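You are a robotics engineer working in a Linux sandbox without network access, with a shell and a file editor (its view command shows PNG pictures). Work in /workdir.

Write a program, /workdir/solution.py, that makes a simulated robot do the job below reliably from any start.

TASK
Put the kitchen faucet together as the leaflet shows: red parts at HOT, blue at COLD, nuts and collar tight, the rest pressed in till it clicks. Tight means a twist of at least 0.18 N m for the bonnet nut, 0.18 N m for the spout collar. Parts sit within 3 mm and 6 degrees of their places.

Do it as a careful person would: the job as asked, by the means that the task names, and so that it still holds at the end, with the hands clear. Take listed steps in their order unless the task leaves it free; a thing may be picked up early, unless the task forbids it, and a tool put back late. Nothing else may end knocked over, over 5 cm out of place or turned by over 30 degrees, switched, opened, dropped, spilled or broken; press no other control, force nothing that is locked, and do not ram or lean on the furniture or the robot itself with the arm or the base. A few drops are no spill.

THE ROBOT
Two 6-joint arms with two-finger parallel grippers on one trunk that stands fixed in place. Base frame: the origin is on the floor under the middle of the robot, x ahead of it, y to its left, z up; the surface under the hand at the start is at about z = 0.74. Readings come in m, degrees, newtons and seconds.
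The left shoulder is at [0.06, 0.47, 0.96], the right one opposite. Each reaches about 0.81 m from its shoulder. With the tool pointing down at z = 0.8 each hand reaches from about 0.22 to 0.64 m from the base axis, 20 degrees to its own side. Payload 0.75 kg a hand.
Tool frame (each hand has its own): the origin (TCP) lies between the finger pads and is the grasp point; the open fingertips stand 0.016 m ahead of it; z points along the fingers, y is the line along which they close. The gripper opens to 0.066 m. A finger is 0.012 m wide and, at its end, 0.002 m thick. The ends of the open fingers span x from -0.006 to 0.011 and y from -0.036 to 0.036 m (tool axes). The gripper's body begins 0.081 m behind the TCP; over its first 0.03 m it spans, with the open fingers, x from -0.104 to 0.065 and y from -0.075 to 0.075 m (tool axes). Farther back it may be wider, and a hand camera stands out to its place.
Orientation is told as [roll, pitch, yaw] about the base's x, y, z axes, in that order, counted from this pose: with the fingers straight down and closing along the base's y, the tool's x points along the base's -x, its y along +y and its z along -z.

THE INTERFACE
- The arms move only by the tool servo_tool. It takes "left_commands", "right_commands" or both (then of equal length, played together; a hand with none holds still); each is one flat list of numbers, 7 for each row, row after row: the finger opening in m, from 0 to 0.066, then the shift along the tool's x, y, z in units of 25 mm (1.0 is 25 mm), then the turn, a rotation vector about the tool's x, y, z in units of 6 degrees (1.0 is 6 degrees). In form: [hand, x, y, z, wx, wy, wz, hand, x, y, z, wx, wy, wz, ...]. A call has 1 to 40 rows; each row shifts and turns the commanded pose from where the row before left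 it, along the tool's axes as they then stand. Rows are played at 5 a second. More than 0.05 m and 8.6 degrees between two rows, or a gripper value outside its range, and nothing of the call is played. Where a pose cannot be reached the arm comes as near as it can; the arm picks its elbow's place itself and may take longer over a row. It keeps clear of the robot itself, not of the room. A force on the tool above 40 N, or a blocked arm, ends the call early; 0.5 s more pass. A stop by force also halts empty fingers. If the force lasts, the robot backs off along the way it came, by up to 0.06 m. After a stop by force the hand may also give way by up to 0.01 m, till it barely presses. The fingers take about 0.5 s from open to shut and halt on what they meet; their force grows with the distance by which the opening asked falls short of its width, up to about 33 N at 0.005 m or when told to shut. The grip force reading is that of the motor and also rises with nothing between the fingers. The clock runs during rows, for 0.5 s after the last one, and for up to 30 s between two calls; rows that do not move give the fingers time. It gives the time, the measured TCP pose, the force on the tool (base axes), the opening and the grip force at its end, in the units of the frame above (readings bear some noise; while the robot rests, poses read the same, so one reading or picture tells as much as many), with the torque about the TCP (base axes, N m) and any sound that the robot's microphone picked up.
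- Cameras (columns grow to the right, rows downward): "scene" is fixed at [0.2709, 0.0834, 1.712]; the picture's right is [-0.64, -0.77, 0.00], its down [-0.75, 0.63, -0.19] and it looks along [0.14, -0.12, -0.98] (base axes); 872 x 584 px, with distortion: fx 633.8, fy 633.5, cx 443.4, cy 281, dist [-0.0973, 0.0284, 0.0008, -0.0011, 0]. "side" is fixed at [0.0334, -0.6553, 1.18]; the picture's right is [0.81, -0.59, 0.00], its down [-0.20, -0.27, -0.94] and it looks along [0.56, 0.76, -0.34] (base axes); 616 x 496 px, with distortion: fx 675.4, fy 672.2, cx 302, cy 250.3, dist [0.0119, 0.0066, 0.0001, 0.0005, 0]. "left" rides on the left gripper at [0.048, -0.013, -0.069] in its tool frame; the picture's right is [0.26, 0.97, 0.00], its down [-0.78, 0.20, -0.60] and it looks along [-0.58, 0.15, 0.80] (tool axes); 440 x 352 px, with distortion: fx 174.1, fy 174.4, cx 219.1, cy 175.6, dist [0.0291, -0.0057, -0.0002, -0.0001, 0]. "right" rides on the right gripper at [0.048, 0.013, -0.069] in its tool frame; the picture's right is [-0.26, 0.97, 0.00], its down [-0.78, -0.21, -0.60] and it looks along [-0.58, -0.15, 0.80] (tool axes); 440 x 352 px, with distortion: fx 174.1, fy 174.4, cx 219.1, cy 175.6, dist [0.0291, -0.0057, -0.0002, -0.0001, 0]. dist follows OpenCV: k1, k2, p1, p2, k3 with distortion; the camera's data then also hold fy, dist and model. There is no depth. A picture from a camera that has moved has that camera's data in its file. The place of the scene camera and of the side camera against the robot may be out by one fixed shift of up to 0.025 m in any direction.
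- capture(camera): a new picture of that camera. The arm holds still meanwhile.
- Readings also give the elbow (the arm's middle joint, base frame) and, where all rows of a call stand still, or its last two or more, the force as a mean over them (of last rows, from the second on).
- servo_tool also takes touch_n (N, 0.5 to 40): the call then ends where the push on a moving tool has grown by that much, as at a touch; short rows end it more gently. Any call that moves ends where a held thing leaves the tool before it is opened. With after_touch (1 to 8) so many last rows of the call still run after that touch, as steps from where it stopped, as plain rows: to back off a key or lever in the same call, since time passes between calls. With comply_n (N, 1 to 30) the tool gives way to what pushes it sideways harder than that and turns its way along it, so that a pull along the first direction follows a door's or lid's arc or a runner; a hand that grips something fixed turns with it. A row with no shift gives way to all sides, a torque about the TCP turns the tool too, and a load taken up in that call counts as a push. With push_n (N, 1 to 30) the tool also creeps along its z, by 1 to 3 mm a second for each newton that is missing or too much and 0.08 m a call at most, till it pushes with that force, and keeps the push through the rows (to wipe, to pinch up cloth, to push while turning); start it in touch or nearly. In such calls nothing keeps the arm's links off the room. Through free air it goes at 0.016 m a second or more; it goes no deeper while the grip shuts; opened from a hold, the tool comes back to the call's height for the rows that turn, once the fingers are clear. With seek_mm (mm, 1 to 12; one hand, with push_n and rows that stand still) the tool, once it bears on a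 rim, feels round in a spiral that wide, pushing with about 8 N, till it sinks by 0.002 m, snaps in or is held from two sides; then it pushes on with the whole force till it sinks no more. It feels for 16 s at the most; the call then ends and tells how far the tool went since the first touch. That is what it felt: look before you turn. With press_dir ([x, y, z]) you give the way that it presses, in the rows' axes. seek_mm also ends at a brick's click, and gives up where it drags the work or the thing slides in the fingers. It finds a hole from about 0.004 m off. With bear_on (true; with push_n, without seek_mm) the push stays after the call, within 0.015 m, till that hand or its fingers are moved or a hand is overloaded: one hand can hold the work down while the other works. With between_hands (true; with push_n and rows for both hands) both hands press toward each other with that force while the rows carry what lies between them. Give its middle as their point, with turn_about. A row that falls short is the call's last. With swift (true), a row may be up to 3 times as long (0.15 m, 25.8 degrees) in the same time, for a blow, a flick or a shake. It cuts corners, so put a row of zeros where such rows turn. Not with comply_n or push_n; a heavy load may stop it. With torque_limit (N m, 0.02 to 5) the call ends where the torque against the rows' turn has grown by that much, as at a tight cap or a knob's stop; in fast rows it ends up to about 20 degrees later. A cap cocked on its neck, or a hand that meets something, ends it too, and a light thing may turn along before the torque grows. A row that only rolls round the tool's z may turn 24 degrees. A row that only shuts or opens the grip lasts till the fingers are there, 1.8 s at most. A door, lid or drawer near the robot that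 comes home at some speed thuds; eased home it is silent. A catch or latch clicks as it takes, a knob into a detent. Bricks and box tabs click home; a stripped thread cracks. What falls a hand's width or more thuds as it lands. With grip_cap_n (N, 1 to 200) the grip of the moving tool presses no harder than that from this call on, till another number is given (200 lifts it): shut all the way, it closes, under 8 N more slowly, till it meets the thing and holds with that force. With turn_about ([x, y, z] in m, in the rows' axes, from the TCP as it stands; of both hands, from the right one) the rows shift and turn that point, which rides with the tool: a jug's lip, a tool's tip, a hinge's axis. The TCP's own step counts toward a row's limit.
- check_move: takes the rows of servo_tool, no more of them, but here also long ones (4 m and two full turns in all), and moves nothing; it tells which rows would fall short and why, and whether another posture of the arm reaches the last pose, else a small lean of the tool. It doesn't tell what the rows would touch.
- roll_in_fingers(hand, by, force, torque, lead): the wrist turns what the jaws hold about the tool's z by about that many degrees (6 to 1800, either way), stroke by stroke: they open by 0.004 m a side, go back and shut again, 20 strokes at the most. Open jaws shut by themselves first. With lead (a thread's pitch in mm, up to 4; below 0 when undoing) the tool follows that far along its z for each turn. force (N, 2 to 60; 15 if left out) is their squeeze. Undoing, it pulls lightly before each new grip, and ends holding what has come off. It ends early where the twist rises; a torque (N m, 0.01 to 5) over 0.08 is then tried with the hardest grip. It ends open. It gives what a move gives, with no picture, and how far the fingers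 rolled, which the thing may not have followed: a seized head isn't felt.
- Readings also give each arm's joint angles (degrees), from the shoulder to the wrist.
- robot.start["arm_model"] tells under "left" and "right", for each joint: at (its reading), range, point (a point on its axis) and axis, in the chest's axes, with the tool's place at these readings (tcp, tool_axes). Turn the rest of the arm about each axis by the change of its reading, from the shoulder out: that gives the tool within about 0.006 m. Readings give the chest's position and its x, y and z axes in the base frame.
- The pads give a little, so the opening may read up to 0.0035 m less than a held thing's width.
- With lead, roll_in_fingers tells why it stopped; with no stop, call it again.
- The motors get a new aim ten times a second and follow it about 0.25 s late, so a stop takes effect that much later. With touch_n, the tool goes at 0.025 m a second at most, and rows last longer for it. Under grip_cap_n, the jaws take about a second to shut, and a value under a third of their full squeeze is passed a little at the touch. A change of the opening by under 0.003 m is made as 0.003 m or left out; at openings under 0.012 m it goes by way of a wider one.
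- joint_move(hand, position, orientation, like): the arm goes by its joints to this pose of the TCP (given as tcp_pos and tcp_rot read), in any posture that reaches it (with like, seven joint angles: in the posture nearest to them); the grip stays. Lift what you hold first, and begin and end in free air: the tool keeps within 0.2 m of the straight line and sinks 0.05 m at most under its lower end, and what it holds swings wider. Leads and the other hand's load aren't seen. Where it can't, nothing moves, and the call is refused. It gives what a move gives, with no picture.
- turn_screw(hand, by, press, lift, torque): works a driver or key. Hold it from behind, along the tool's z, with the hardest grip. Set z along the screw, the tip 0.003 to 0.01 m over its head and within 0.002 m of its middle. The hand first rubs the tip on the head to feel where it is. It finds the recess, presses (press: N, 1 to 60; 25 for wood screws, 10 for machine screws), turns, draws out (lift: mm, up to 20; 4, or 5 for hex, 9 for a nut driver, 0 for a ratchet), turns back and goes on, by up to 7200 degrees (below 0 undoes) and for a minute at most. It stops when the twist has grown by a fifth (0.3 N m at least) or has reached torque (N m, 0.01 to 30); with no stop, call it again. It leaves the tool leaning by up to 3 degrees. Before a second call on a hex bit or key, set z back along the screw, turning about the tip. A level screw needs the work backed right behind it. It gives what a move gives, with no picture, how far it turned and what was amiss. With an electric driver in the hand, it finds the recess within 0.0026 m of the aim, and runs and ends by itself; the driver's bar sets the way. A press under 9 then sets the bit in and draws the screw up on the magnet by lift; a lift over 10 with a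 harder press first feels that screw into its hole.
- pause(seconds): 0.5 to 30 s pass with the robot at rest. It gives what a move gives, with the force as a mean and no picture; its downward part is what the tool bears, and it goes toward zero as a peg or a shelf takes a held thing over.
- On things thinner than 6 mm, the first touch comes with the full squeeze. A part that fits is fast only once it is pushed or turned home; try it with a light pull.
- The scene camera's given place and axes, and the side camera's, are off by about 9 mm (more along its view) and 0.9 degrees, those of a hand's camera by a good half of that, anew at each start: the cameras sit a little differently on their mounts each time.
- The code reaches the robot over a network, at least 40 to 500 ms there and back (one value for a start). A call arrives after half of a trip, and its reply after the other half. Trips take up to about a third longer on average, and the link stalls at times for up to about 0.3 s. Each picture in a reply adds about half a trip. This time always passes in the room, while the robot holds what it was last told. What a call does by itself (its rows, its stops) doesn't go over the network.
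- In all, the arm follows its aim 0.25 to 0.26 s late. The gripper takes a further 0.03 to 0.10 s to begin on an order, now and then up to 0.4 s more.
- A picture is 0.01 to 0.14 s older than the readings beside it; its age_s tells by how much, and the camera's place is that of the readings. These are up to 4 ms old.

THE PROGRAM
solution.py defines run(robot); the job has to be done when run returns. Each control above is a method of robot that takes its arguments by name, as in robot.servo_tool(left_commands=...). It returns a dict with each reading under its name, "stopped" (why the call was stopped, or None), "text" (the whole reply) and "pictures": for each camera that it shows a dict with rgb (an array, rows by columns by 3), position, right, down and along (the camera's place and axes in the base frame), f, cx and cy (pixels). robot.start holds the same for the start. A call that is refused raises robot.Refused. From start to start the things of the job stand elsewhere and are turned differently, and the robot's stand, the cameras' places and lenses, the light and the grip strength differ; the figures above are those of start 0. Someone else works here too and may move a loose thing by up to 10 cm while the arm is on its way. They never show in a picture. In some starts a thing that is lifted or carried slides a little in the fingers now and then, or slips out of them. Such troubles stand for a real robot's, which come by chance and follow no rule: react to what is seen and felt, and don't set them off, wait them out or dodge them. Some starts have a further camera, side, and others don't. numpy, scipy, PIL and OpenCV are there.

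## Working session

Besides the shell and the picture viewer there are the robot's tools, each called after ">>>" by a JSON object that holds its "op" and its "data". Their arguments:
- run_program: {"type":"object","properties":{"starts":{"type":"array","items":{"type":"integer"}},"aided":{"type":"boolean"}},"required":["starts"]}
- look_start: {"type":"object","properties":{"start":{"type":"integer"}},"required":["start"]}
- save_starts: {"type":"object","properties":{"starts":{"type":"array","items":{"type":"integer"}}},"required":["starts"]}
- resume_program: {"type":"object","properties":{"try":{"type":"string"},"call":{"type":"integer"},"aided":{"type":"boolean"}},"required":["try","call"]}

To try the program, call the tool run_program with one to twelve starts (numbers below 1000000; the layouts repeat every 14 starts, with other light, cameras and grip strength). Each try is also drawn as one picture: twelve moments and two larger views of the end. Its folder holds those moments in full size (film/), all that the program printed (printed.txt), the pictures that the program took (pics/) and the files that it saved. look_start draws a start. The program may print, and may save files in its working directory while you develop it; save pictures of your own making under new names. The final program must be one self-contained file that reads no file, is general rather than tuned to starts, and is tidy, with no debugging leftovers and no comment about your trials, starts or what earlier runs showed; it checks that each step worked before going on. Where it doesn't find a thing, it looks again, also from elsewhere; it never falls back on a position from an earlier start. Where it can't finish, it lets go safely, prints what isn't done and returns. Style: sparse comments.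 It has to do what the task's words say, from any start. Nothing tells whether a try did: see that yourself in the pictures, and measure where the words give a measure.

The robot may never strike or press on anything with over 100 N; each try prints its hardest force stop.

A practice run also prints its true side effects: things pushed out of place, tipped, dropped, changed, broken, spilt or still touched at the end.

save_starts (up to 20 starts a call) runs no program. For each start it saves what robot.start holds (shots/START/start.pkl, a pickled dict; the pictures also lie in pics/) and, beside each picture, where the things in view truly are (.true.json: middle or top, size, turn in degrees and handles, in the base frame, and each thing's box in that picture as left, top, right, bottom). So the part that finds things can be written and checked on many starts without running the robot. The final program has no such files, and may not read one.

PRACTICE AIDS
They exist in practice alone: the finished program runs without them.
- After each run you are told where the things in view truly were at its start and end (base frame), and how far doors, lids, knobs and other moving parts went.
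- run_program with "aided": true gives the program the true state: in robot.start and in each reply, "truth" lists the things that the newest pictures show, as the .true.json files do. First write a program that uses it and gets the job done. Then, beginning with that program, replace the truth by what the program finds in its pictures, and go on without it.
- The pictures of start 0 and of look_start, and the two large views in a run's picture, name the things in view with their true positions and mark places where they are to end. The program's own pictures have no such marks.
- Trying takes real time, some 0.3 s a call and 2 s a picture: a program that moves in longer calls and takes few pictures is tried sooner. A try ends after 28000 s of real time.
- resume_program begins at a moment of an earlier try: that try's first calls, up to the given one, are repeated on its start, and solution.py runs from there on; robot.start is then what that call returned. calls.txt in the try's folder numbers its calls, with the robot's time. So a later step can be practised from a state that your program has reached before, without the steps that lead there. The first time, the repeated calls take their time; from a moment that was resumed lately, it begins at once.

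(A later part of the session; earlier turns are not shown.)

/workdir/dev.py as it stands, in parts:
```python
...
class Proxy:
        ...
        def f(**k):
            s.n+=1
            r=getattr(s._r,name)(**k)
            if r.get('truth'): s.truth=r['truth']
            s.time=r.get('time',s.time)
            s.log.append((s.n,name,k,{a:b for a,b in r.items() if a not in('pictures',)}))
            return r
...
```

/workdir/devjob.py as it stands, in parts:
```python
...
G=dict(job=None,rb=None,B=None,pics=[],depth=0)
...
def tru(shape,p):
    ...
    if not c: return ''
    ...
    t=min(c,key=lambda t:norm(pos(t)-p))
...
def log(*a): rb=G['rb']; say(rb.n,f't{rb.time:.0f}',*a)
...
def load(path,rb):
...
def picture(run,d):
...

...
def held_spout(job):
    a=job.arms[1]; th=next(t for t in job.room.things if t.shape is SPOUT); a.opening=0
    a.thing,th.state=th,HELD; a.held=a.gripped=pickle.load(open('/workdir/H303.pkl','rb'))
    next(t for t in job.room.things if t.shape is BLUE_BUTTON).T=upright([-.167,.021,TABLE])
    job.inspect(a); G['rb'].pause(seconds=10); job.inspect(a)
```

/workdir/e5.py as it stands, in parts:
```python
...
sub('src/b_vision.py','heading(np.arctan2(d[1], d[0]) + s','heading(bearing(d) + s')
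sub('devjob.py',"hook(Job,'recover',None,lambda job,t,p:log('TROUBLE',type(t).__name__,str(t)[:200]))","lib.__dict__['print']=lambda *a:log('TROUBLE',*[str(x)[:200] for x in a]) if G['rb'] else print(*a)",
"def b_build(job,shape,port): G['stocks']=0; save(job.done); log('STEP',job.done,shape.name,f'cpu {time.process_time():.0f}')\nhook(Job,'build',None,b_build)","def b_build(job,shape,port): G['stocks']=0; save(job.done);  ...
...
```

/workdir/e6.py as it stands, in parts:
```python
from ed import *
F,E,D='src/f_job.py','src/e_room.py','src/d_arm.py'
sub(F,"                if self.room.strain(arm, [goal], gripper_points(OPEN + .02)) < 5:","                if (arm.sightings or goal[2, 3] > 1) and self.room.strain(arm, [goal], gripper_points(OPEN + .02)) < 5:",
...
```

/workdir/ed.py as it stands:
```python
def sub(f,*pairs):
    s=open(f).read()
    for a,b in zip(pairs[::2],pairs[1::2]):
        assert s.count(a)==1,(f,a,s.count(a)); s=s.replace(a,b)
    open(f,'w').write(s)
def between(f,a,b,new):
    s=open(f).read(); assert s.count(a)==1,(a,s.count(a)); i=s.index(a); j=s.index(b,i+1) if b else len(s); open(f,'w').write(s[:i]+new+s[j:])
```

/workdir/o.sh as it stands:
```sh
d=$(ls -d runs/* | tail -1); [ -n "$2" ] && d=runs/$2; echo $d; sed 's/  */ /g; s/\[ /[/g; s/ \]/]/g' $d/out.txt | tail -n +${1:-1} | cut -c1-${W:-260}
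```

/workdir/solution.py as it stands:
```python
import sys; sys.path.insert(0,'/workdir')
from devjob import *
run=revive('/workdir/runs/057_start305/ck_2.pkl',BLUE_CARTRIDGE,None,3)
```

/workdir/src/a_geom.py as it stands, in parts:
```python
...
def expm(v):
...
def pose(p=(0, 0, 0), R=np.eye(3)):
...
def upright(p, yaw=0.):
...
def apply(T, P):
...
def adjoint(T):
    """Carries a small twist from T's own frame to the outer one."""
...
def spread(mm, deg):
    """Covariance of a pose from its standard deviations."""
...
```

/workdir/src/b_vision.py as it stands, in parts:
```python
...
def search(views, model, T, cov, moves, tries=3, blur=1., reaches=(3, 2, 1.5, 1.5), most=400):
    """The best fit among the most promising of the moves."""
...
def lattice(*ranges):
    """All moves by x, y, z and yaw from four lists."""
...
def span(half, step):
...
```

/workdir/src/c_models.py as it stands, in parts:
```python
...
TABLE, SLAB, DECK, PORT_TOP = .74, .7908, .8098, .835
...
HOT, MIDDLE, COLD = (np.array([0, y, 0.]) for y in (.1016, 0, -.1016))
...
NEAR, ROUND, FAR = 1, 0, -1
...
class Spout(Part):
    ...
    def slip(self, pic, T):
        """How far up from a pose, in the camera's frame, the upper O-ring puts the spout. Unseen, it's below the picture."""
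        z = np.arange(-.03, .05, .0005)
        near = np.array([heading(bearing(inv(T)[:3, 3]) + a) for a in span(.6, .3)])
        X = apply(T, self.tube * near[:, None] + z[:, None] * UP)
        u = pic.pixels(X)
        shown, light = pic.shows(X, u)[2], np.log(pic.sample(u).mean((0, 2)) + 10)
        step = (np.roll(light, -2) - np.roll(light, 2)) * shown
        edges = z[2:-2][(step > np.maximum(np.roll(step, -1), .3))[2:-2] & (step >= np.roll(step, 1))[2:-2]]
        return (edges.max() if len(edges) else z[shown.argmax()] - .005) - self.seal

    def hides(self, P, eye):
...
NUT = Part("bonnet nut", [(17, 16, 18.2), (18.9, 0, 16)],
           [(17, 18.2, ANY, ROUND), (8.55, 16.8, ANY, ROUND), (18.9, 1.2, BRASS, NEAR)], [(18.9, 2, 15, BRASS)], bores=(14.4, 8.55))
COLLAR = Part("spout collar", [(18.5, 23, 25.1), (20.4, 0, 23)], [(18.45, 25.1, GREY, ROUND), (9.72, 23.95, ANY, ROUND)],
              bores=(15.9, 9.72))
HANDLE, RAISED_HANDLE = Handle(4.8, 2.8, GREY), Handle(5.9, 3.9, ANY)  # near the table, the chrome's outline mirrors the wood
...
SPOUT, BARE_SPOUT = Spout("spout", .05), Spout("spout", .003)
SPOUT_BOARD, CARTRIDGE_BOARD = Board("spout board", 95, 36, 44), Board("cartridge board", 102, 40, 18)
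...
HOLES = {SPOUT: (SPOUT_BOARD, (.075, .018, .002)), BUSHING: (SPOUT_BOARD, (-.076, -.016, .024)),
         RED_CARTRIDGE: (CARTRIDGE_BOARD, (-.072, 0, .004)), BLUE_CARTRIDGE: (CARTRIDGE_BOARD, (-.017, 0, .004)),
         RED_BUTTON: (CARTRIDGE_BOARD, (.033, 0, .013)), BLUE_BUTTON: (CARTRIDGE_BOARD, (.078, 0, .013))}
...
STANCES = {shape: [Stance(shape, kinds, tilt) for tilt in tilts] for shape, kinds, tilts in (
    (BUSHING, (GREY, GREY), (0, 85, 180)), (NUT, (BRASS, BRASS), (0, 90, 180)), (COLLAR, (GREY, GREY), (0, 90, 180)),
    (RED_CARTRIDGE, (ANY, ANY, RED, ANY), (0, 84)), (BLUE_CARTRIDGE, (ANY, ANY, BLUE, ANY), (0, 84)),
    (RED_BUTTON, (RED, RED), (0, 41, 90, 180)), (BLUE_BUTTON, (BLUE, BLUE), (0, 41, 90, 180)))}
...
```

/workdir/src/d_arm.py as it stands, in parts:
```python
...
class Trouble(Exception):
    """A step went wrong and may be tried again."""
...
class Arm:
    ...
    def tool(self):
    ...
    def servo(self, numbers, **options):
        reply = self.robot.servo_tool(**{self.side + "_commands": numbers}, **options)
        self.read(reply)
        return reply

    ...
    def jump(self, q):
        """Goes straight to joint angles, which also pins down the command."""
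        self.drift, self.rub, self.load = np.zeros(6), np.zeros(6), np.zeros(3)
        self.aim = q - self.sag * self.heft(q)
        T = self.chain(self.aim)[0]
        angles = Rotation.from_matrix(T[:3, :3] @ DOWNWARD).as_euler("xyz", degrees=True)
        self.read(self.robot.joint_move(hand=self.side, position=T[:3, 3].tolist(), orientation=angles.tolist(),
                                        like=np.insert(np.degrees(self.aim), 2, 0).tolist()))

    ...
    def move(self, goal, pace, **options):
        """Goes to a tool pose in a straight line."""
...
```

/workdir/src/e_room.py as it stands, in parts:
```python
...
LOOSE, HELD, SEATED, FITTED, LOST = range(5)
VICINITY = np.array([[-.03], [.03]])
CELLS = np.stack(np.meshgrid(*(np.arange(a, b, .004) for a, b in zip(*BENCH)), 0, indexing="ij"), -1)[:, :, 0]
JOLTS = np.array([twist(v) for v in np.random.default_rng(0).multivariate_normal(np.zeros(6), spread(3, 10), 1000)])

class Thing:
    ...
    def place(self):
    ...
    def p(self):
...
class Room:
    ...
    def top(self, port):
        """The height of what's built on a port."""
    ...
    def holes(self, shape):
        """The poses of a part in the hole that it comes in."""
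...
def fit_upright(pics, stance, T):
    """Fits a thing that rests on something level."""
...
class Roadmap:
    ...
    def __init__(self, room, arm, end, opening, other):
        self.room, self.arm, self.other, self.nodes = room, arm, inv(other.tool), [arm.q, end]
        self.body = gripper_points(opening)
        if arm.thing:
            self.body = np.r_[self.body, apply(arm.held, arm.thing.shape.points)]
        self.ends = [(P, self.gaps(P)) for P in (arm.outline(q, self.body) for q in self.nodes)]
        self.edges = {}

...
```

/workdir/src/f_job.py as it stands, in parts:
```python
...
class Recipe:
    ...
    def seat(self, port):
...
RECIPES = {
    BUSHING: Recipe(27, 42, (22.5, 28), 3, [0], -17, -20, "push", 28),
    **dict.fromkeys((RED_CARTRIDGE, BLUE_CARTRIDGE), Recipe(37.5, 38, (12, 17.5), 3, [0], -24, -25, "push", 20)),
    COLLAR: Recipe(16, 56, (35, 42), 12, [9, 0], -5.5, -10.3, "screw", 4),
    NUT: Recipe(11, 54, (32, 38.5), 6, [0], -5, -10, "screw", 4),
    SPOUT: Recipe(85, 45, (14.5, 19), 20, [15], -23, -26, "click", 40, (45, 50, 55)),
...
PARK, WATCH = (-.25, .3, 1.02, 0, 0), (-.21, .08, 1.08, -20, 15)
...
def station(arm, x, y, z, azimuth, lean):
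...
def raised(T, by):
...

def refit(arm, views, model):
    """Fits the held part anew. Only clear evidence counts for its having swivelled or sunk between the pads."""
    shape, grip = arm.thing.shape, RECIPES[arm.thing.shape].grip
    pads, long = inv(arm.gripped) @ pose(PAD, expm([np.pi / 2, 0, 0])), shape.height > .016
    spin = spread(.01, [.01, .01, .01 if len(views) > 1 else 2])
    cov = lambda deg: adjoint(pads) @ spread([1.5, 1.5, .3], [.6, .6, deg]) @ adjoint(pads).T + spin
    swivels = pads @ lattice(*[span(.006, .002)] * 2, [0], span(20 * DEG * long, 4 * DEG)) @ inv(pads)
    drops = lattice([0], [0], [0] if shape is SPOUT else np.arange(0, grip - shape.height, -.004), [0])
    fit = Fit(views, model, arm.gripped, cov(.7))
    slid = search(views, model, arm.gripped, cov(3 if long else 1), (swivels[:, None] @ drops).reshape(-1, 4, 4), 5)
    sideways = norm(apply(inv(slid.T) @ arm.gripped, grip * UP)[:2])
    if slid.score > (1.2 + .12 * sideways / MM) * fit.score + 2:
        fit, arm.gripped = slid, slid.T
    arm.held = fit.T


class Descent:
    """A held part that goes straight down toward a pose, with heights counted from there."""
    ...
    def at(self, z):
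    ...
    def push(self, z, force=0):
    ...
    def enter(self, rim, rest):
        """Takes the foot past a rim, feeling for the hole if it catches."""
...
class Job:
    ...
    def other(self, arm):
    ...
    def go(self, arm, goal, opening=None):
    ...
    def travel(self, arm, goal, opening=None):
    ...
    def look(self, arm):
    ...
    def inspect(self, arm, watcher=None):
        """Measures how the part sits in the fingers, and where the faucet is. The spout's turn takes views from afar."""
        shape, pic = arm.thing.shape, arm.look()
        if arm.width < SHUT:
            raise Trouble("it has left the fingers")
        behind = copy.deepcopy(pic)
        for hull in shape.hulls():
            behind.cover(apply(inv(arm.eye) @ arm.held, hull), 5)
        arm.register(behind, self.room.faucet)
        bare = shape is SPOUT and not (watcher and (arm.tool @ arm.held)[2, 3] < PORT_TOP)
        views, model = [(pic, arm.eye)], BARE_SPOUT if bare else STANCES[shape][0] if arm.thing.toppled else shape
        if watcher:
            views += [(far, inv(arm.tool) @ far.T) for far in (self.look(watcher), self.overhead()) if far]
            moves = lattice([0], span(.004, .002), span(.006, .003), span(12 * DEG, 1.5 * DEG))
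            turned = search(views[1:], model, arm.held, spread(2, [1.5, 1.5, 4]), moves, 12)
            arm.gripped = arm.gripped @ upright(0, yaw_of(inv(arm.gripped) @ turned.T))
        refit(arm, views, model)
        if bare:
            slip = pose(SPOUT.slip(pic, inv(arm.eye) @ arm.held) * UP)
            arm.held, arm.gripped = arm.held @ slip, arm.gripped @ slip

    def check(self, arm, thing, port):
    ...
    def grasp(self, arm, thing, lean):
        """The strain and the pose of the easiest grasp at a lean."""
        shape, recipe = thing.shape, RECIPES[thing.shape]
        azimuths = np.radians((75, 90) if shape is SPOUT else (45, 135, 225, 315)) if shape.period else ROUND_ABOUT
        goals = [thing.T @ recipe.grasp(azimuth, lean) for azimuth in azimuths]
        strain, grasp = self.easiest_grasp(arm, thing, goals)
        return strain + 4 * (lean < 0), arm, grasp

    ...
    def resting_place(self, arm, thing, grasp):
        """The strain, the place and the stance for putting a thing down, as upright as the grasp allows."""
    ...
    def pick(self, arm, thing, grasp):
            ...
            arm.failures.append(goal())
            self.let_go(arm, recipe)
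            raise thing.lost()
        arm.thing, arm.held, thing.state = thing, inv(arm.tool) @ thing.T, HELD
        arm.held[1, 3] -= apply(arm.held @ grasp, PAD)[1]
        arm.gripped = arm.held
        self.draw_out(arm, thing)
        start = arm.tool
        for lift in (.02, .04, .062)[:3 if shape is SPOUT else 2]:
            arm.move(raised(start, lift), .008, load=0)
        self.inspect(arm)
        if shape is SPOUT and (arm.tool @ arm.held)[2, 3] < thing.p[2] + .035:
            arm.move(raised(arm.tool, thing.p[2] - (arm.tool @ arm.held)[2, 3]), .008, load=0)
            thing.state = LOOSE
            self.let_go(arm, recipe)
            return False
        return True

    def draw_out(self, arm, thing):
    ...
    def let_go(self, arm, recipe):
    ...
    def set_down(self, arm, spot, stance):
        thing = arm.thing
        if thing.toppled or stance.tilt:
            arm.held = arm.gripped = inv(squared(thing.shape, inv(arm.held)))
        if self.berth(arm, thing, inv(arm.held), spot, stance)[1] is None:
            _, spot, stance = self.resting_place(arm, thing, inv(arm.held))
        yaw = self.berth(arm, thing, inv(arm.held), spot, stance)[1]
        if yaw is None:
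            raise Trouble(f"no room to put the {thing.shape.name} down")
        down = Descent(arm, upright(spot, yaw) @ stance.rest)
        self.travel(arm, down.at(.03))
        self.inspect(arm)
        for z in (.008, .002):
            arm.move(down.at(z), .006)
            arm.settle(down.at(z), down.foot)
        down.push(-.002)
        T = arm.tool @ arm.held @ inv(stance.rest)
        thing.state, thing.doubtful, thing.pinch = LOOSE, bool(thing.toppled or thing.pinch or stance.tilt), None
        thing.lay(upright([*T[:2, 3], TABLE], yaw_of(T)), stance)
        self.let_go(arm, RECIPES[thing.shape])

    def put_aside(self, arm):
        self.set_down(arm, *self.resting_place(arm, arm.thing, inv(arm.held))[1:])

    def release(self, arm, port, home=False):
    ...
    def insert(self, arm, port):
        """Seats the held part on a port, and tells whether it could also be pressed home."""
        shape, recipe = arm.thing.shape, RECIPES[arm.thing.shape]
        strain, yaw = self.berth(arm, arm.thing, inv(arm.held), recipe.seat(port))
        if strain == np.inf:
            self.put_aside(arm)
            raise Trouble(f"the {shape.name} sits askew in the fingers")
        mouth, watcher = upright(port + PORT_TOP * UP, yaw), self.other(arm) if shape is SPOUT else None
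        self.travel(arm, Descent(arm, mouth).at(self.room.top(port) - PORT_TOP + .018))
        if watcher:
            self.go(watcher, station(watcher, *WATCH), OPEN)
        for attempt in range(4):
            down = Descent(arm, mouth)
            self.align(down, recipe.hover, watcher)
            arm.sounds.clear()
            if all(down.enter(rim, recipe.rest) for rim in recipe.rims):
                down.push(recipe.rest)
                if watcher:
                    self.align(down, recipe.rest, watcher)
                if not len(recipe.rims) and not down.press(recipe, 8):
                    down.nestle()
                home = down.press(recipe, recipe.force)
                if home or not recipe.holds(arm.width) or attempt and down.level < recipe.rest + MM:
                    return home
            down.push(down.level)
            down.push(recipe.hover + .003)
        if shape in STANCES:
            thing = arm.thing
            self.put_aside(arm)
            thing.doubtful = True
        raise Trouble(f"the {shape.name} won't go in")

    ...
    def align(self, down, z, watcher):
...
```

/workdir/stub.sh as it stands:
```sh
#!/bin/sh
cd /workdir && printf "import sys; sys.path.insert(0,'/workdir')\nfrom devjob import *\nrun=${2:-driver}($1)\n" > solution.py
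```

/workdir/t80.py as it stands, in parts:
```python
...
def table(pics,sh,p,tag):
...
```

```bash
cd /workdir && python - <<'EOF'
from ed import *
F='src/f_job.py'; C='src/c_models.py'; R='src/e_room.py'
sub(C,'''        """How far up from a pose, in the camera's frame, the upper O-ring puts the spout. Unseen, it's below the picture."""''',
'''        """How far up from a pose, in the camera's frame, the upper O-ring puts the spout, or None if that isn't seen."""''',
'''        return (edges.max() if len(edges) else z[shown.argmax()] - .005) - self.seal
''','''        return edges.max() - self.seal if len(edges) else None
''',
'''           [(17, 18.2, ANY, ROUND), (8.55, 16.8, ANY, ROUND), (18.9, 1.2, BRASS, NEAR)], [(18.9, 2, 15, BRASS)], bores=(14.4, 8.55))
''','''           [(17, 18.2, ANY, ROUND), (8.55, 16.8, ANY, ROUND), (18.9, 1.2, BRASS, NEAR)],
           [(18.9, 2, 15, BRASS)], bores=(14.4, 8.55))
''')
sub(R,'''            self.body = np.r_[self.body, apply(arm.held, arm.thing.shape.points)]
''','''            held = apply(arm.held, arm.thing.shape.points)
            self.body = np.r_[self.body, held, held[:6 * (arm.thing.shape is SPOUT)] - SLIDE * arm.tool[2, :3]]
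''',
'''VICINITY = np.array([[-.03], [.03]])
''','''VICINITY = np.array([[-.03], [.03]])
SLIDE = .025  # room that is left under the spout, which can slide a long way in the fingers
''')
sub(F,'''def refit(arm, views, model):
    """Fits the held part anew. Only clear evidence counts for its having swivelled or sunk between the pads."""
    shape, grip = arm.thing.shape, RECIPES[arm.thing.shape].grip
    pads, long = inv(arm.gripped) @ pose(PAD, expm([np.pi / 2, 0, 0])), shape.height > .016
''','''def pivot(arm):
    """The pads in the held part's frame, with z along the line on which they close."""
    return inv(arm.gripped) @ pose(PAD, expm([np.pi / 2, 0, 0]))


def regain(arm, views):
    """Finds the held spout by its outline when it has slid so far that its O-ring is out of sight."""
    pads = pivot(arm)
    cov = adjoint(pads) @ spread([2, 2, .3], [.6, .6, 3]) @ adjoint(pads).T + spread(.01, [.01, .01, 3])
    swivels = pads @ lattice([0], [0], [0], span(12 * DEG, 3 * DEG)) @ inv(pads)
    drops = lattice([0], span(.003, .003), np.arange(.008, -.061, -.004), span(12 * DEG, 4 * DEG))
    moves = (swivels[:, None] @ drops).reshape(-1, 4, 4)
    slid = search(views, BARE_SPOUT, arm.gripped, cov, moves, 30, 1, (4, 3, 2, 1.5, 1.5), 200)
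    arm.held = arm.gripped = max(slid, Fit(views, BARE_SPOUT, arm.held, cov), key=lambda f: f.score).T


def refit(arm, views, model):
    """Fits the held part anew. Only clear evidence counts for its having swivelled or sunk between the pads."""
    shape, grip = arm.thing.shape, RECIPES[arm.thing.shape].grip
    pads, long = pivot(arm), shape.height > .016
''',
'''        bare = shape is SPOUT and not (watcher and (arm.tool @ arm.held)[2, 3] < PORT_TOP)
''','''        bare = shape is SPOUT and norm((arm.tool @ arm.held)[:3, 3] - RECIPES[SPOUT].seat(MIDDLE)) > .026
        slip = lambda: SPOUT.slip(pic, inv(arm.eye) @ arm.held)
''',
'''            moves = lattice([0], span(.004, .002), span(.006, .003), span(12 * DEG, 1.5 * DEG))
''','''            if bare and slip() is None:
                regain(arm, views)
            moves = lattice([0], span(.004, .002), span(.006, .003), span(12 * DEG, 1.5 * DEG))
''',
'''            slip = pose(SPOUT.slip(pic, inv(arm.eye) @ arm.held) * UP)
            arm.held, arm.gripped = arm.held @ slip, arm.gripped @ slip
''','''            rise = pose((slip() or 0) * UP)
            arm.held, arm.gripped = arm.held @ rise, arm.gripped @ rise
''',
'''np.radians((75, 90) if shape is SPOUT else''','''np.radians([80] if shape is SPOUT else''',
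'''        for lift in (.02, .04, .062)[:3 if shape is SPOUT else 2]:
            arm.move(raised(start, lift), .008, load=0)
        self.inspect(arm)
        if shape is SPOUT and (arm.tool @ arm.held)[2, 3] < thing.p[2] + .035:
            arm.move(raised(arm.tool, thing.p[2] - (arm.tool @ arm.held)[2, 3]), .008, load=0)
            thing.state = LOOSE
            self.let_go(arm, recipe)
            return False
        return True
''','''        for lift in (.02, .04, .06, .115)[:4 if shape is SPOUT else 2]:
            arm.move(raised(start, lift), .008, load=0)
        self.inspect(arm)
        return True
''',
'''        self.set_down(arm, *self.resting_place(arm, arm.thing, inv(arm.held))[1:])
''','''        """Puts the held part on the table or, as the spout can't stand there, back into the hole that it came from."""
        thing = arm.thing
        if thing.shape is not SPOUT:
            return self.set_down(arm, *self.resting_place(arm, thing, inv(arm.held))[1:])
        down, rim = Descent(arm, thing.T), SPOUT_BOARD.box[1, 2] - HOLES[SPOUT][1][2]
        self.align(down, rim + .006, self.bring(down, rim))
        if not down.enter(rim, 0):
            raise Trouble("the spout won't go back into its hole")
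        down.push(0)
        thing.state = LOOSE
        self.let_go(arm, RECIPES[SPOUT])

    def bring(self, down, top):
        """Carries the held part over a place. For the spout, the other hand comes to watch, and is returned."""
        watcher = self.other(down.arm) if down.arm.thing.shape is SPOUT else None
        self.travel(down.arm, down.at(top + .018 + SLIDE * bool(watcher)))
        if watcher:
            self.go(watcher, station(watcher, *WATCH), OPEN)
        return watcher
''',
'''        mouth, watcher = upright(port + PORT_TOP * UP, yaw), self.other(arm) if shape is SPOUT else None
        self.travel(arm, Descent(arm, mouth).at(self.room.top(port) - PORT_TOP + .018))
        if watcher:
            self.go(watcher, station(watcher, *WATCH), OPEN)
''','''        mouth = upright(port + PORT_TOP * UP, yaw)
        watcher = self.bring(Descent(arm, mouth), self.room.top(port) - PORT_TOP)
''',
'''        if shape in STANCES:
            thing = arm.thing
            self.put_aside(arm)
            thing.doubtful = True
        raise''','''        thing = arm.thing
        self.put_aside(arm)
        thing.doubtful = shape in STANCES
        raise''')
EOF
awk 'length>130{print FILENAME": "FNR": "length}' src/*.py; grep -n "def inspect" -A26 src/f_job.py; sed -n 700,760p runs/056_start303/calls.txt | tr '\n' ';' | sed 's/servo_tool/S/g; s/capture/C/g; s/joint_move/J/g; s/ s / /g'
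```

```text
302:    def inspect(self, arm, watcher=None):
303-        """Measures how the part sits in the fingers, and where the faucet is. The spout's turn takes views from afar."""
304-        shape, pic = arm.thing.shape, arm.look()
305-        if arm.width < SHUT:
306-            raise Trouble("it has left the fingers")
307-        behind = copy.deepcopy(pic)
308-        for hull in shape.hulls():
309-            behind.cover(apply(inv(arm.eye) @ arm.held, hull), 5)
310-        arm.register(behind, self.room.faucet)
311-        bare = shape is SPOUT and norm((arm.tool @ arm.held)[:3, 3] - RECIPES[SPOUT].seat(MIDDLE)) > .026
312-        slip = lambda: SPOUT.slip(pic, inv(arm.eye) @ arm.held)
313-        views, model = [(pic, arm.eye)], BARE_SPOUT if bare else STANCES[shape][0] if arm.thing.toppled else shape
314-        if watcher:
315-            views += [(far, inv(arm.tool) @ far.T) for far in (self.look(watcher), self.overhead()) if far]
316-            if bare and slip() is None:
317-                regain(arm, views)
318-            moves = lattice([0], span(.004, .002), span(.006, .003), span(12 * DEG, 1.5 * DEG))
319-            turned = search(views[1:], model, arm.held, spread(2, [1.5, 1.5, 4]), moves, 12)
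320-            arm.gripped = arm.gripped @ upright(0, yaw_of(inv(arm.gripped) @ turned.T))
321-        refit(arm, views, model)
322-        if bare:
323-            rise = pose((slip() or 0) * UP)
324-            arm.held, arm.gripped = arm.held @ rise, arm.gripped @ rise
325-
326-    def check(self, arm, thing, port):
327-        """Tells how far over its home a part is seen to sit on a port, or None if it isn't there."""
328-        pic, recipe, crossed = self.look(arm), RECIPES[thing.shape], thing.shape is HANDLE
700 1209.5 S;701 1211.4 S;702 1212.9 S;703 1215.2 S;704 1217.2 S;705 1219.2 S;706 1220.7 S;707 1222.2 S;708 1224.2 S;709 1224.4 C;710 1237.6 S;711 1242.0 S;712 1242.1 C;713 1243.6 S;714 1243.8 C;715 1246.0 S;716 1246.1 C;717 1248.7 S;718 1249.9 S;719 1251.6 S;720 1253.5 S;721 1253.6 C;722 1259.7 S;723 1259.8 C;724 1262.1 S;725 1263.2 S;726 1264.2 S;727 1265.3 S;728 1266.3 S;729 1267.6 S;730 1268.6 S;731 1269.7 S;732 1270.8 S;733 1271.8 S;734 1273.1 S;735 1274.6 S;736 1276.6 S;737 1282.7 S;738 1290.3 S;739 1290.4 C;740 1293.6 S;741 1294.7 S;742 1294.8 C;743 1297.1 S;744 1297.3 C;745 1301.2 S;746 1302.5 S;747 1304.2 S;748 1306.0 S;749 1308.1 S;750 1308.2 C;751 1312.9 S;752 1315.9 S;753 1316.0 C;754 1316.3 C;755 1317.2 C;756 1320.5 S;757 1321.6 S;758 1322.7 S;759 1323.7 S;760 1324.8 S;
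```

```bash
cd /workdir && python - <<'EOF'
from ed import *
sub('src/f_job.py','''    arm.held = arm.gripped = max(slid, Fit(views, BARE_SPOUT, arm.held, cov), key=lambda f: f.score).T
''','''    if slid.score > 1.1 * Fit(views, BARE_SPOUT, arm.held, cov).score:
        arm.held = arm.gripped = slid.T
''')
sub('devjob.py','''    job.inspect(a); G['rb'].pause(seconds=10); job.inspect(a)
''','''    a.move(raised(a.tool,.053),.008,load=0); job.inspect(a)
    if G.get('aside'): job.put_aside(a); log('PUT BACK',tru(SPOUT,th.p))
''')
EOF
./stub.sh "'/workdir/runs/057_start303/ck_6.pkl',None,held_spout,7" revive
```

```text
(no output)
```

>>> {"op": "resume_program", "data": {"try": "056_start303", "call": 749, "aided": true}}

```text
start 303: the program ran to its end; ended at 1385 s after 59 calls; force stops 0; side effects: none; picture: runs/060_start303/film.png
truly, at the start (base frame, m): red valve cartridge middle [0.416, 0.257, 0.772], turned -92.0 degrees; blue valve cartridge middle [0.471, 0.255, 0.772], turned -92.0 degrees; spout bushing middle [0.4, -0.236, 0.778], turned -85.0 degrees; bonnet nut middle [0.427, 0.128, 0.749], turned -73.0 degrees; bonnet nut middle [0.337, 0.136, 0.749], turned -77.0 degrees; cross handle middle [0.342, -0.071, 0.756], turned -118.0 degrees; cross handle middle [0.3, -0.219, 0.756], turned -69.0 degrees; red index button middle [0.52, 0.252, 0.76], turned -92.0 degrees; blue index button middle [0.565, 0.25, 0.76], turned -92.0 degrees; spout collar middle [0.405, 0.016, 0.752], turned -69.0 degrees; gooseneck spout middle [0.491, -0.194, 0.852], turned -85.0 degrees; cartridge board middle [0.488, 0.254, 0.749], turned -92.0 degrees; spout board middle [0.474, -0.213, 0.762], turned -85.0 degrees; faucet leaflet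 middle [0.715, 0.016, 0.873], turned -89.0 degrees
truly, at the end (base frame, m): red valve cartridge middle [0.51, 0.101, 0.838], turned -105.0 degrees; blue valve cartridge middle [0.51, -0.102, 0.838], turned 166.0 degrees; bonnet nut middle [0.51, -0.102, 0.834], turned 140.0 degrees; bonnet nut middle [0.51, 0.101, 0.834], turned -87.0 degrees; cross handle middle [0.342, -0.071, 0.756], turned -118.0 degrees; cross handle middle [0.3, -0.219, 0.756], turned -69.0 degrees; red index button middle [0.517, 0.253, 0.76], turned -92.0 degrees; blue index button middle [0.342, 0.021, 0.748], turned -115.0 degrees; spout collar middle [0.51, 0.0, 0.837], turned -87.0 degrees; gooseneck spout middle [0.455, -0.001, 0.918], turned -89.0 degrees; spout board middle [0.472, -0.217, 0.762], turned -87.0 degrees; cartridge board middle [0.484, 0.254, 0.749], turned -92.0 degrees
done 7
```

```bash
cd /workdir && W=230 sh o.sh 1 | grep -v "TRUTH\|FINAL" | head -70
```

```text
runs/060_start303
712 t1313 inspect reg[0.1 0.3 -0.2] q 0.54 s 55 d [1.1 0.1 -1.2 -0.0 0.0 0.0] w 17.2 foot[34.5 -93.1 10.1] tilt[-0.8 1.4] yaw 5.4 | true-est [1.7 3.9 -23.1] yaw 3 tilt 2
712 t1313 STEP 6 spout cpu 1
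712 t1313 way r 14 rows 56 nodes 12 edges 0.8s toll 2.5
717 t1320 inspect-SLID reg[0.3 -0.2 -0.1] q 0.50 s 268 d [15.3 -0.3 17.5 2.1 0.4 1.8] w 17.2 foot[-1.0 -2.3 32.4] tilt[-0.0 1.2] yaw -3.0 | true-est [2.9 1.6 0.6] yaw -3 tilt 1
725 t1330 inspect reg[-0.3 0.2 0.0] q 0.55 s 295 d [1.4 0.1 0.6 0.3 -0.4 0.3] w 17.2 foot[-0.2 0.2 16.9] tilt[-0.2 -0.2] yaw -0.4 | true-est [2.3 0.0 2.1] yaw 0 tilt 0
732 t1337 inspect-SLID reg[-0.1 0.0 0.0] q 0.50 s 267 d [-1.0 -0.0 -0.5 0.2 0.2 0.0] w 17.2 foot[0.2 -0.8 20.5] tilt[-0.5 -0.1] yaw -0.2 | true-est [1.9 -0.0 1.5] yaw 1 tilt 0
733 t1342 push 0 r F[3.7 1.9 1.1] Mz 0.03 w 17.2 foot[0.8 1.3 9.8] tilt[-0.3 -0.3] yaw -0.2 
734 t1345 push 0 r F[0.5 0.5 0.5] Mz 0.05 w 17.2 foot[0.3 3.3 -21.2] tilt[-0.3 -0.5] yaw -0.3 
737 t1345 inspect reg[-0.1 0.0 0.0] q 0.46 s 214 d [1.1 0.0 0.5 0.2 0.8 0.6] w 17.2 foot[0.2 1.5 -22.5] tilt[-0.0 0.3] yaw -0.9 | true-est [2.9 -0.3 2.5] yaw 0 tilt 1
744 t1352 inspect reg[-0.0 0.0 -0.1] q 0.52 s 237 d [-0.7 0.0 -1.0 -0.5 0.5 -0.9] w 17.2 foot[0.1 -0.8 -21.3] tilt[-0.0 1.1] yaw -0.3 | true-est [2.9 2.0 1.3] yaw 0 tilt 1
751 t1358 inspect reg[-0.0 -0.0 -0.0] q 0.53 s 244 d [1.8 0.0 0.7 0.4 -0.7 0.5] w 17.2 foot[-0.4 -0.3 -24.7] tilt[0.5 -0.2] yaw -1.1 | true-est [3.4 0.5 2.7] yaw 0 tilt 1
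752 t1361 push 4 r F[-7.3 -4.8 2.4] Mz -0.16 w 17.2 foot[-0.8 -1.3 -28.2] tilt[0.2 0.2] yaw -0.3 
753 t1362 push 8 r F[-8.6 -6.8 8.5] Mz -0.12 w 17.2 foot[-0.7 -1.0 -28.4] tilt[0.2 0.1] yaw 0.1 
754 t1364 push 12 r F[1.0 -0.2 13.3] Mz -0.01 w 17.2 foot[-0.6 -0.8 -28.5] tilt[0.1 0.0] yaw 0.1 
755 t1365 push 16 r F[8.7 5.1 18.1] Mz 0.06 w 17.2 foot[-0.9 -0.8 -28.6] tilt[0.3 0.0] yaw -0.1 
756 t1366 push 20 r F[3.1 1.8 20.4] Mz -0.10 w 17.2 foot[-1.1 -1.1 -28.5] tilt[0.1 0.0] yaw 0.4 
757 t1368 push 24 r F[-1.6 -2.1 23.0] Mz -0.04 w 17.2 foot[-1.7 -1.5 -28.7] tilt[0.5 0.2] yaw 0.4 
758 t1369 push 28 r F[14.5 9.3 29.1] Mz -0.10 w 17.2 foot[-1.0 -0.5 -29.7] tilt[0.4 -0.1] yaw 0.2 snap
759 t1371 push 0 r F[-5.0 -3.0 1.2] Mz 0.03 w 17.2 foot[-0.9 -0.0 -29.6] tilt[0.2 -0.2] yaw 0.2 
762 t1375 CHECK spout reg- rise -1.1 q 0.71 yaw -0.2 | true-est [2.0 0.2 0.0] yaw 1 tilt 0
767 t1384 END done 7 cpu 14
```

```bash
cd /workdir && ./stub.sh "'/workdir/runs/057_start303/ck_6.pkl',None,held_spout,7" revive && echo "G['aside']=1" >> solution.py
```

```text
(no output)
```

>>> {"op": "resume_program", "data": {"try": "056_start303", "call": 749, "aided": true}}

```text
start 303: the program ran to its end; ended at 1417 s after 59 calls; force stops 0; side effects: none; picture: runs/061_start303/film.png
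truly, at the start (base frame, m): red valve cartridge middle [0.416, 0.257, 0.772], turned -92.0 degrees; blue valve cartridge middle [0.471, 0.255, 0.772], turned -92.0 degrees; spout bushing middle [0.4, -0.236, 0.778], turned -85.0 degrees; bonnet nut middle [0.427, 0.128, 0.749], turned -73.0 degrees; bonnet nut middle [0.337, 0.136, 0.749], turned -77.0 degrees; cross handle middle [0.342, -0.071, 0.756], turned -118.0 degrees; cross handle middle [0.3, -0.219, 0.756], turned -69.0 degrees; red index button middle [0.52, 0.252, 0.76], turned -92.0 degrees; blue index button middle [0.565, 0.25, 0.76], turned -92.0 degrees; spout collar middle [0.405, 0.016, 0.752], turned -69.0 degrees; gooseneck spout middle [0.491, -0.194, 0.852], turned -85.0 degrees; cartridge board middle [0.488, 0.254, 0.749], turned -92.0 degrees; spout board middle [0.474, -0.213, 0.762], turned -85.0 degrees; faucet leaflet middle [0.715, 0.016, 0.873], turned -89.0 degrees
truly, at the end (base frame, m): red valve cartridge middle [0.51, 0.101, 0.838], turned -105.0 degrees; blue valve cartridge middle [0.51, -0.102, 0.838], turned 166.0 degrees; spout bushing middle [0.51, 0.0, 0.829], turned -33.0 degrees; bonnet nut middle [0.51, -0.102, 0.834], turned 140.0 degrees; bonnet nut middle [0.51, 0.101, 0.834], turned -87.0 degrees; cross handle middle [0.342, -0.071, 0.756], turned -118.0 degrees; cross handle middle [0.3, -0.219, 0.756], turned -69.0 degrees; red index button middle [0.517, 0.253, 0.76], turned -92.0 degrees; blue index button middle [0.342, 0.021, 0.748], turned -115.0 degrees; spout collar middle [0.51, 0.0, 0.837], turned -87.0 degrees; gooseneck spout middle [0.438, -0.158, 0.775], turned -143.0 degrees; spout board middle [0.468, -0.217, 0.762], turned -86.0 degrees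; faucet leaflet middle [0.715, 0.016, 0.873], turned -89.0 degrees; cartridge board middle [0.484, 0.254, 0.749], turned -92.0 degrees
GAVE UP the spout won't go back into its hole
done 6
```

```bash
cd /workdir && W=200 sh o.sh 1 | grep -v "TRUTH\|FINAL" | head -70
```

```text
runs/061_start303
712 t1313 inspect reg[0.1 0.2 -0.2] q 0.53 s 54 d [1.2 0.0 -1.2 -0.1 -0.1 0.1] w 17.2 foot[35.0 -92.8 10.4] tilt[-0.8 1.4] yaw 5.4 | true-est [1.2 3.6 -23.4] yaw 3 tilt 2
717 t1317 inspect-SLID reg[0.3 -0.1 -0.2] q 0.72 s 255 d [15.2 -0.1 16.6 1.9 0.8 1.7] w 17.2 foot[36.7 -90.1 -31.6] tilt[-1.3 1.4] yaw 2.0 | true-est [0.5 3.0 -2.4] yaw 2 tilt 1
725 t1326 inspect reg[-0.4 0.2 -0.0] q 0.72 s 265 d [0.9 -0.1 -0.0 -0.2 0.2 0.1] w 17.2 foot[37.1 -87.3 -46.6] tilt[-0.7 0.1] yaw 5.2 | true-est [1.0 0.1 -0.4] yaw 5 tilt 1
729 t1345 SEEK r F[9.6 1.5 -1.8] Mz 0.12 w 17.2 foot[39.2 -96.4 -53.1] tilt[-1.0 -0.8] yaw 4.5 []
729 t1345 GAVE UP the spout won't go back into its hole
730 t1348 way r 0 rows 282 nodes 264 edges 4.7s toll -
730 t1348 TROUBLE no free way for the right hand to [0.04 -0.19 0.95]
736 t1359 inspect-SLID reg[0.2 -0.1 0.1] q 0.71 s 261 d [-0.4 -0.3 2.1 2.0 -5.0 1.2] w 17.2 foot[36.5 -77.9 -10.0] tilt[-0.6 -5.2] yaw 2.7 | true-est [1.7 -8.3 1.0] yaw 3 tilt 5
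741 t1366 inspect reg[-0.3 0.2 -0.1] q 0.67 s 236 d [-0.8 -0.1 0.5 -0.1 -0.3 -0.2] w 17.2 foot[36.1 -85.9 -45.4] tilt[-0.5 -0.2] yaw 4.8 | true-est [2.1 -1.3 1.4] yaw 4 tilt 0
748 t1373 inspect reg[-0.2 0.1 0.0] q 0.62 s 217 d [0.2 -0.0 -0.1 -0.2 0.1 0.0] w 17.2 foot[37.3 -88.5 -45.1] tilt[-0.4 0.2] yaw 5.2 | true-est [1.8 0.3 2.1] yaw 5 tilt 0
754 t1379 inspect reg[-0.1 0.1 -0.1] q 0.67 s 243 d [-0.2 0.0 -0.5 0.2 -0.1 0.2] w 17.2 foot[37.5 -86.7 -43.3] tilt[-0.6 0.1] yaw 4.8 | true-est [1.6 0.5 1.3] yaw 5 tilt 1
758 t1398 SEEK r F[0.5 0.7 -3.9] Mz -0.08 w 17.4 foot[39.3 -95.7 -54.3] tilt[-1.1 -1.1] yaw 4.3 []
761 t1406 TROUBLE the right hand fell short
763 t1411 way r 0 rows 192 nodes 191 edges 3.4s toll -
763 t1411 TROUBLE no free way for the right hand to [0.04 -0.19 0.95]
767 t1416 END done 6 cpu 22
```

```bash
cd /workdir && python - <<'EOF'
import pickle
L=pickle.load(open('runs/061_start303/log.pkl','rb'))
for n,name,k,r in L:
    if 726<=n<=731 or n>=754:
        t=[x for x in r.get('truth') or [] if 'spout' in x['name'] and ('goose' in x['name'] or 'board' in x['name'])]
        print(n,name,{a:b for a,b in k.items() if a not in('like','position','orientation')},r.get('right_tcp_pos'),r.get('right_force'),r.get('right_width'),str(r.get('stopped'))[:100],r.get('heard'),[ (x['centre'],x['tilt']) for x in t],[ (a,str(b)[:200]) for a,b in r.items() if 'reach' in a or 'seek' in a or 'felt' in a or 'went' in a])
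EOF
```

```text
726 servo_tool {} [0.5497, -0.1946, 0.9038] [-0.1, -0.5, 2.7] 0.0172 None None [([0.493, -0.194, 0.892], 1), ([0.472, -0.217, 0.762], 0)] []
727 servo_tool {} [0.55, -0.1951, 0.9037] [3.4, -0.5, 4.4] 0.0172 None None [([0.493, -0.194, 0.892], 1), ([0.472, -0.217, 0.762], 0)] []
728 servo_tool {'push_n': 5, 'seek_mm': 4, 'press_dir': [0.7206803959590528, 0.013487281596859461, 0.6931362493156954]} [0.5494, -0.2053, 0.9025] [10.1, 2.6, 6.8] 0.0172 None None [([0.492, -0.201, 0.891], 6), ([0.472, -0.216, 0.762], 0)] [('the right tool went since the first touch', '[-0.0005, -0.0099, -0.0011]')]
729 joint_move {'hand': 'right'} [0.5497, -0.2052, 0.9026] [9.6, 1.5, -1.8] 0.0172 None None [([0.493, -0.201, 0.891], 6), ([0.472, -0.216, 0.762], 0)] []
730 servo_tool {} [0.55, -0.205, 0.9029] [6.5, 0.6, -2.6] 0.0172 None None [([0.493, -0.201, 0.891], 6), ([0.472, -0.216, 0.762], 0)] []
731 servo_tool {} [0.5488, -0.2059, 0.935] [0.0, -0.3, -7.6] 0.0172 None None [([0.492, -0.202, 0.923], 6), ([0.472, -0.216, 0.762], 0)] []
754 capture {'camera': 'scene'} None None None None None [([0.492, -0.193, 0.902], 1), ([0.472, -0.216, 0.762], 0)] []
755 servo_tool {} [0.5492, -0.193, 0.9031] [1.6, 0.7, 1.3] 0.0172 None None [([0.492, -0.193, 0.891], 1), ([0.472, -0.216, 0.762], 0)] []
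756 servo_tool {} [0.5492, -0.1935, 0.9031] [-6.7, -1.2, 1.3] 0.0172 None None [([0.492, -0.193, 0.891], 1), ([0.472, -0.216, 0.762], 0)] []
757 servo_tool {'push_n': 5, 'seek_mm': 4, 'press_dir': [0.654506085837626, 0.009595355278007275, 0.7559958417601245]} [0.5497, -0.2043, 0.9022] [11.3, 2.9, 6.4] 0.0174 None None [([0.493, -0.202, 0.891], 7), ([0.472, -0.216, 0.762], 0)] [('the right tool went since the first touch', '[0.0004, -0.011, -0.0013]')]
758 joint_move {'hand': 'right'} [0.5494, -0.2043, 0.9023] [0.5, 0.7, -3.9] 0.0174 None None [([0.492, -0.202, 0.891], 7), ([0.472, -0.216, 0.762], 0)] []
759 servo_tool {} [0.5495, -0.1776, 0.9008] [-9.1, -1.6, 20.1] 0.0174 None None [([0.492, -0.167, 0.89], 8), ([0.473, -0.216, 0.762], 0)] []
760 servo_tool {} [0.5475, -0.1772, 0.9009] [-6.6, -1.2, -1.4] 0.0452 None None [([0.466, -0.156, 0.79], 90), ([0.468, -0.217, 0.762], 0)] [('right hand out of reach, approached as far as the arm can', "row 1 (row 1: the arm can't take that pose from this posture; short by 0.0 m and 3.0 degrees)")]
761 joint_move {'hand': 'right'} [0.5473, -0.1772, 0.901] [1.8, 1.0, -1.9] 0.0452 None None [([0.438, -0.158, 0.775], 88), ([0.468, -0.217, 0.762], 0)] []
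762 servo_tool {} [0.547, -0.1768, 0.9382] [-0.6, -0.3, -4.0] 0.0452 None None [([0.438, -0.158, 0.775], 88), ([0.468, -0.217, 0.762], 0)] []
763 servo_tool {} [0.5473, -0.1769, 0.9395] [0.0, -0.6, -3.5] 0.0452 None None [([0.438, -0.158, 0.775], 88), ([0.468, -0.217, 0.762], 0)] []
764 servo_tool {} [0.5472, -0.1767, 0.9754] [-0.2, 0.9, -4.6] 0.0452 None None [([0.438, -0.158, 0.775], 88), ([0.468, -0.217, 0.762], 0)] []
765 capture {'camera': 'scene'} None None None None None [([0.438, -0.158, 0.775], 88), ([0.468, -0.217, 0.762], 0)] []
766 capture {'camera': 'left'} None None None None None [([0.438, -0.158, 0.775], 88), ([0.468, -0.217, 0.762], 0)] []
767 capture {'camera': 'right'} None None None None None [([0.438, -0.158, 0.775], 88), ([0.468, -0.217, 0.762], 0)] []
```

View /workdir/runs/061_start303/film.png

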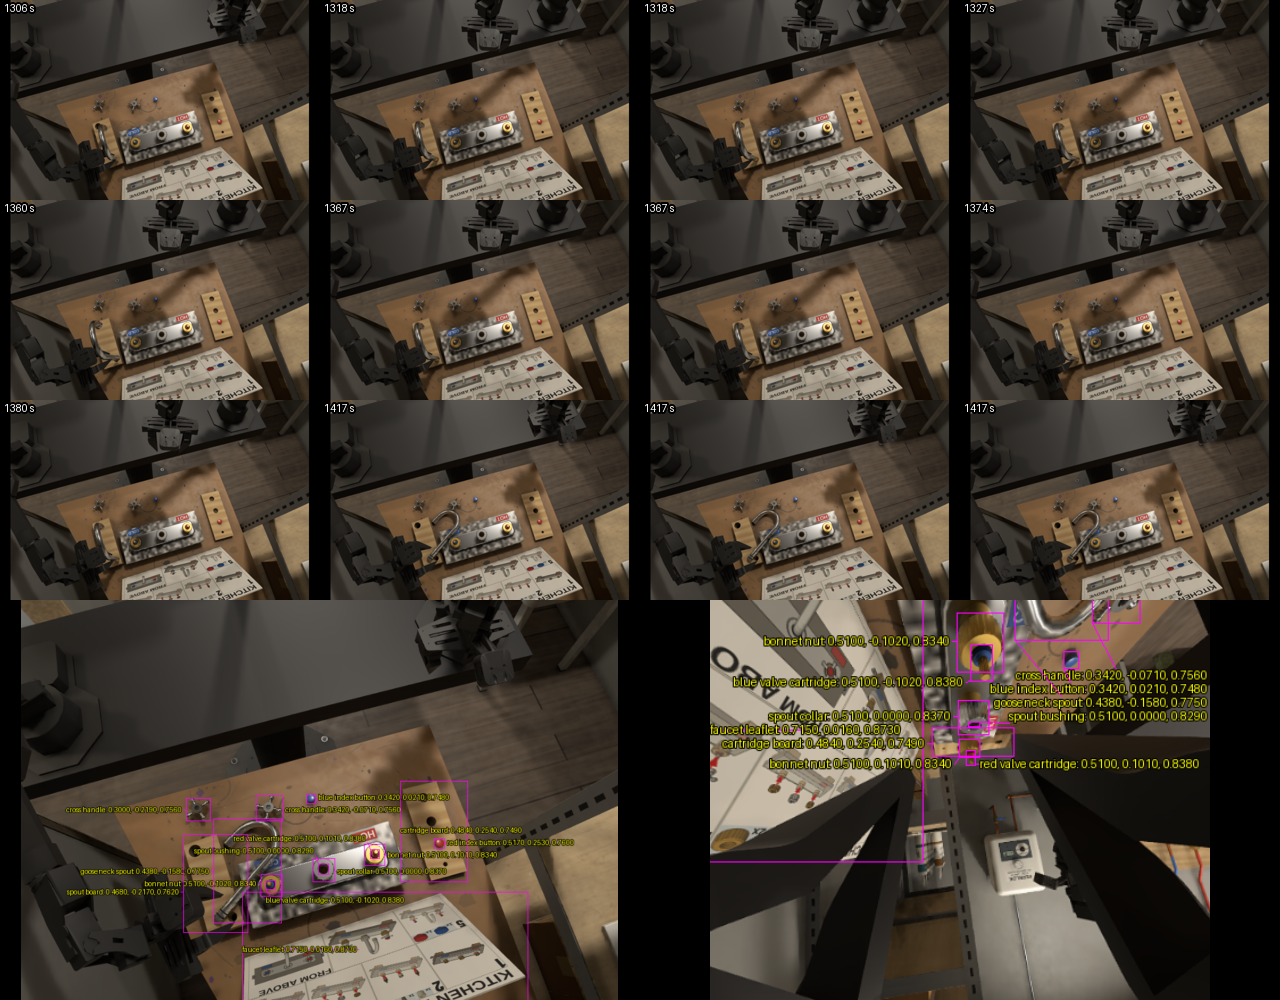

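```bash
cd /workdir && python - <<'EOF'
from ed import *
F='src/f_job.py'
between(F,'''        """Puts the held part on the table or, as the spout''','''    def bring(self''','''        if arm.thing.shape is SPOUT:
            return self.put_back(arm)
        self.set_down(arm, *self.resting_place(arm, arm.thing, inv(arm.held))[1:])

    def put_back(self, arm):
        """Stands the spout in its board again, as it would topple on the table."""
        board, rim = next(t for t in self.room.things if t.shape is SPOUT_BOARD), SPOUT_BOARD.box[1, 2] - HOLES[SPOUT][1][2]
        watcher = self.bring(Descent(arm, self.room.holes(SPOUT)[0]), rim)
        board.T = fit_upright([self.look(arm), self.look(watcher)], SPOUT_BOARD, board.T).T
        down = Descent(arm, self.room.holes(SPOUT)[0])
        self.align(down, rim + .006, watcher)
        if down.enter(rim - .003, 0):
            down.push(0)
        if down.level > .01:
            raise Trouble("the spout won't go back into its board")
        arm.thing.T, arm.thing.state = down.T, LOOSE
        self.let_go(arm, RECIPES[SPOUT])

''')
sub(F,'''        thing = arm.thing
        self.put_aside(arm)
        thing.doubtful = shape in STANCES
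        raise''','''        if shape in STANCES:
            thing = arm.thing
            self.put_aside(arm)
            thing.doubtful = True
        raise''')
EOF
awk 'length>130{print FILENAME": "FNR": "length}' src/*.py
```

```text
(no output)
```

>>> {"op": "resume_program", "data": {"try": "056_start303", "call": 749, "aided": true}}

```text
start 303: the program ran to its end; ended at 1460 s after 96 calls; force stops 0; side effects: faucet spout is still touched; picture: runs/062_start303/film.png
truly, at the start (base frame, m): red valve cartridge middle [0.416, 0.257, 0.772], turned -92.0 degrees; blue valve cartridge middle [0.471, 0.255, 0.772], turned -92.0 degrees; spout bushing middle [0.4, -0.236, 0.778], turned -85.0 degrees; bonnet nut middle [0.427, 0.128, 0.749], turned -73.0 degrees; bonnet nut middle [0.337, 0.136, 0.749], turned -77.0 degrees; cross handle middle [0.342, -0.071, 0.756], turned -118.0 degrees; cross handle middle [0.3, -0.219, 0.756], turned -69.0 degrees; red index button middle [0.52, 0.252, 0.76], turned -92.0 degrees; blue index button middle [0.565, 0.25, 0.76], turned -92.0 degrees; spout collar middle [0.405, 0.016, 0.752], turned -69.0 degrees; gooseneck spout middle [0.491, -0.194, 0.852], turned -85.0 degrees; cartridge board middle [0.488, 0.254, 0.749], turned -92.0 degrees; spout board middle [0.474, -0.213, 0.762], turned -85.0 degrees; faucet leaflet middle [0.715, 0.016, 0.873], turned -89.0 degrees
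truly, at the end (base frame, m): red valve cartridge middle [0.51, 0.101, 0.838], turned -105.0 degrees; blue valve cartridge middle [0.51, -0.102, 0.838], turned 166.0 degrees; spout bushing middle [0.51, 0.0, 0.829], turned -33.0 degrees; bonnet nut middle [0.51, -0.102, 0.834], turned 140.0 degrees; bonnet nut middle [0.51, 0.101, 0.834], turned -87.0 degrees; cross handle middle [0.342, -0.071, 0.756], turned -118.0 degrees; cross handle middle [0.3, -0.219, 0.756], turned -69.0 degrees; red index button middle [0.517, 0.253, 0.76], turned -92.0 degrees; blue index button middle [0.342, 0.021, 0.748], turned -115.0 degrees; spout collar middle [0.51, 0.0, 0.837], turned -87.0 degrees; gooseneck spout middle [0.495, -0.204, 0.927], turned -84.0 degrees; spout board middle [0.472, -0.216, 0.762], turned -87.0 degrees; faucet leaflet middle [0.715, 0.016, 0.873], turned -89.0 degrees; cartridge board middle [0.484, 0.254, 0.749], turned -92.0 degrees
GAVE UP the spout won't go back into its board
done 6
```

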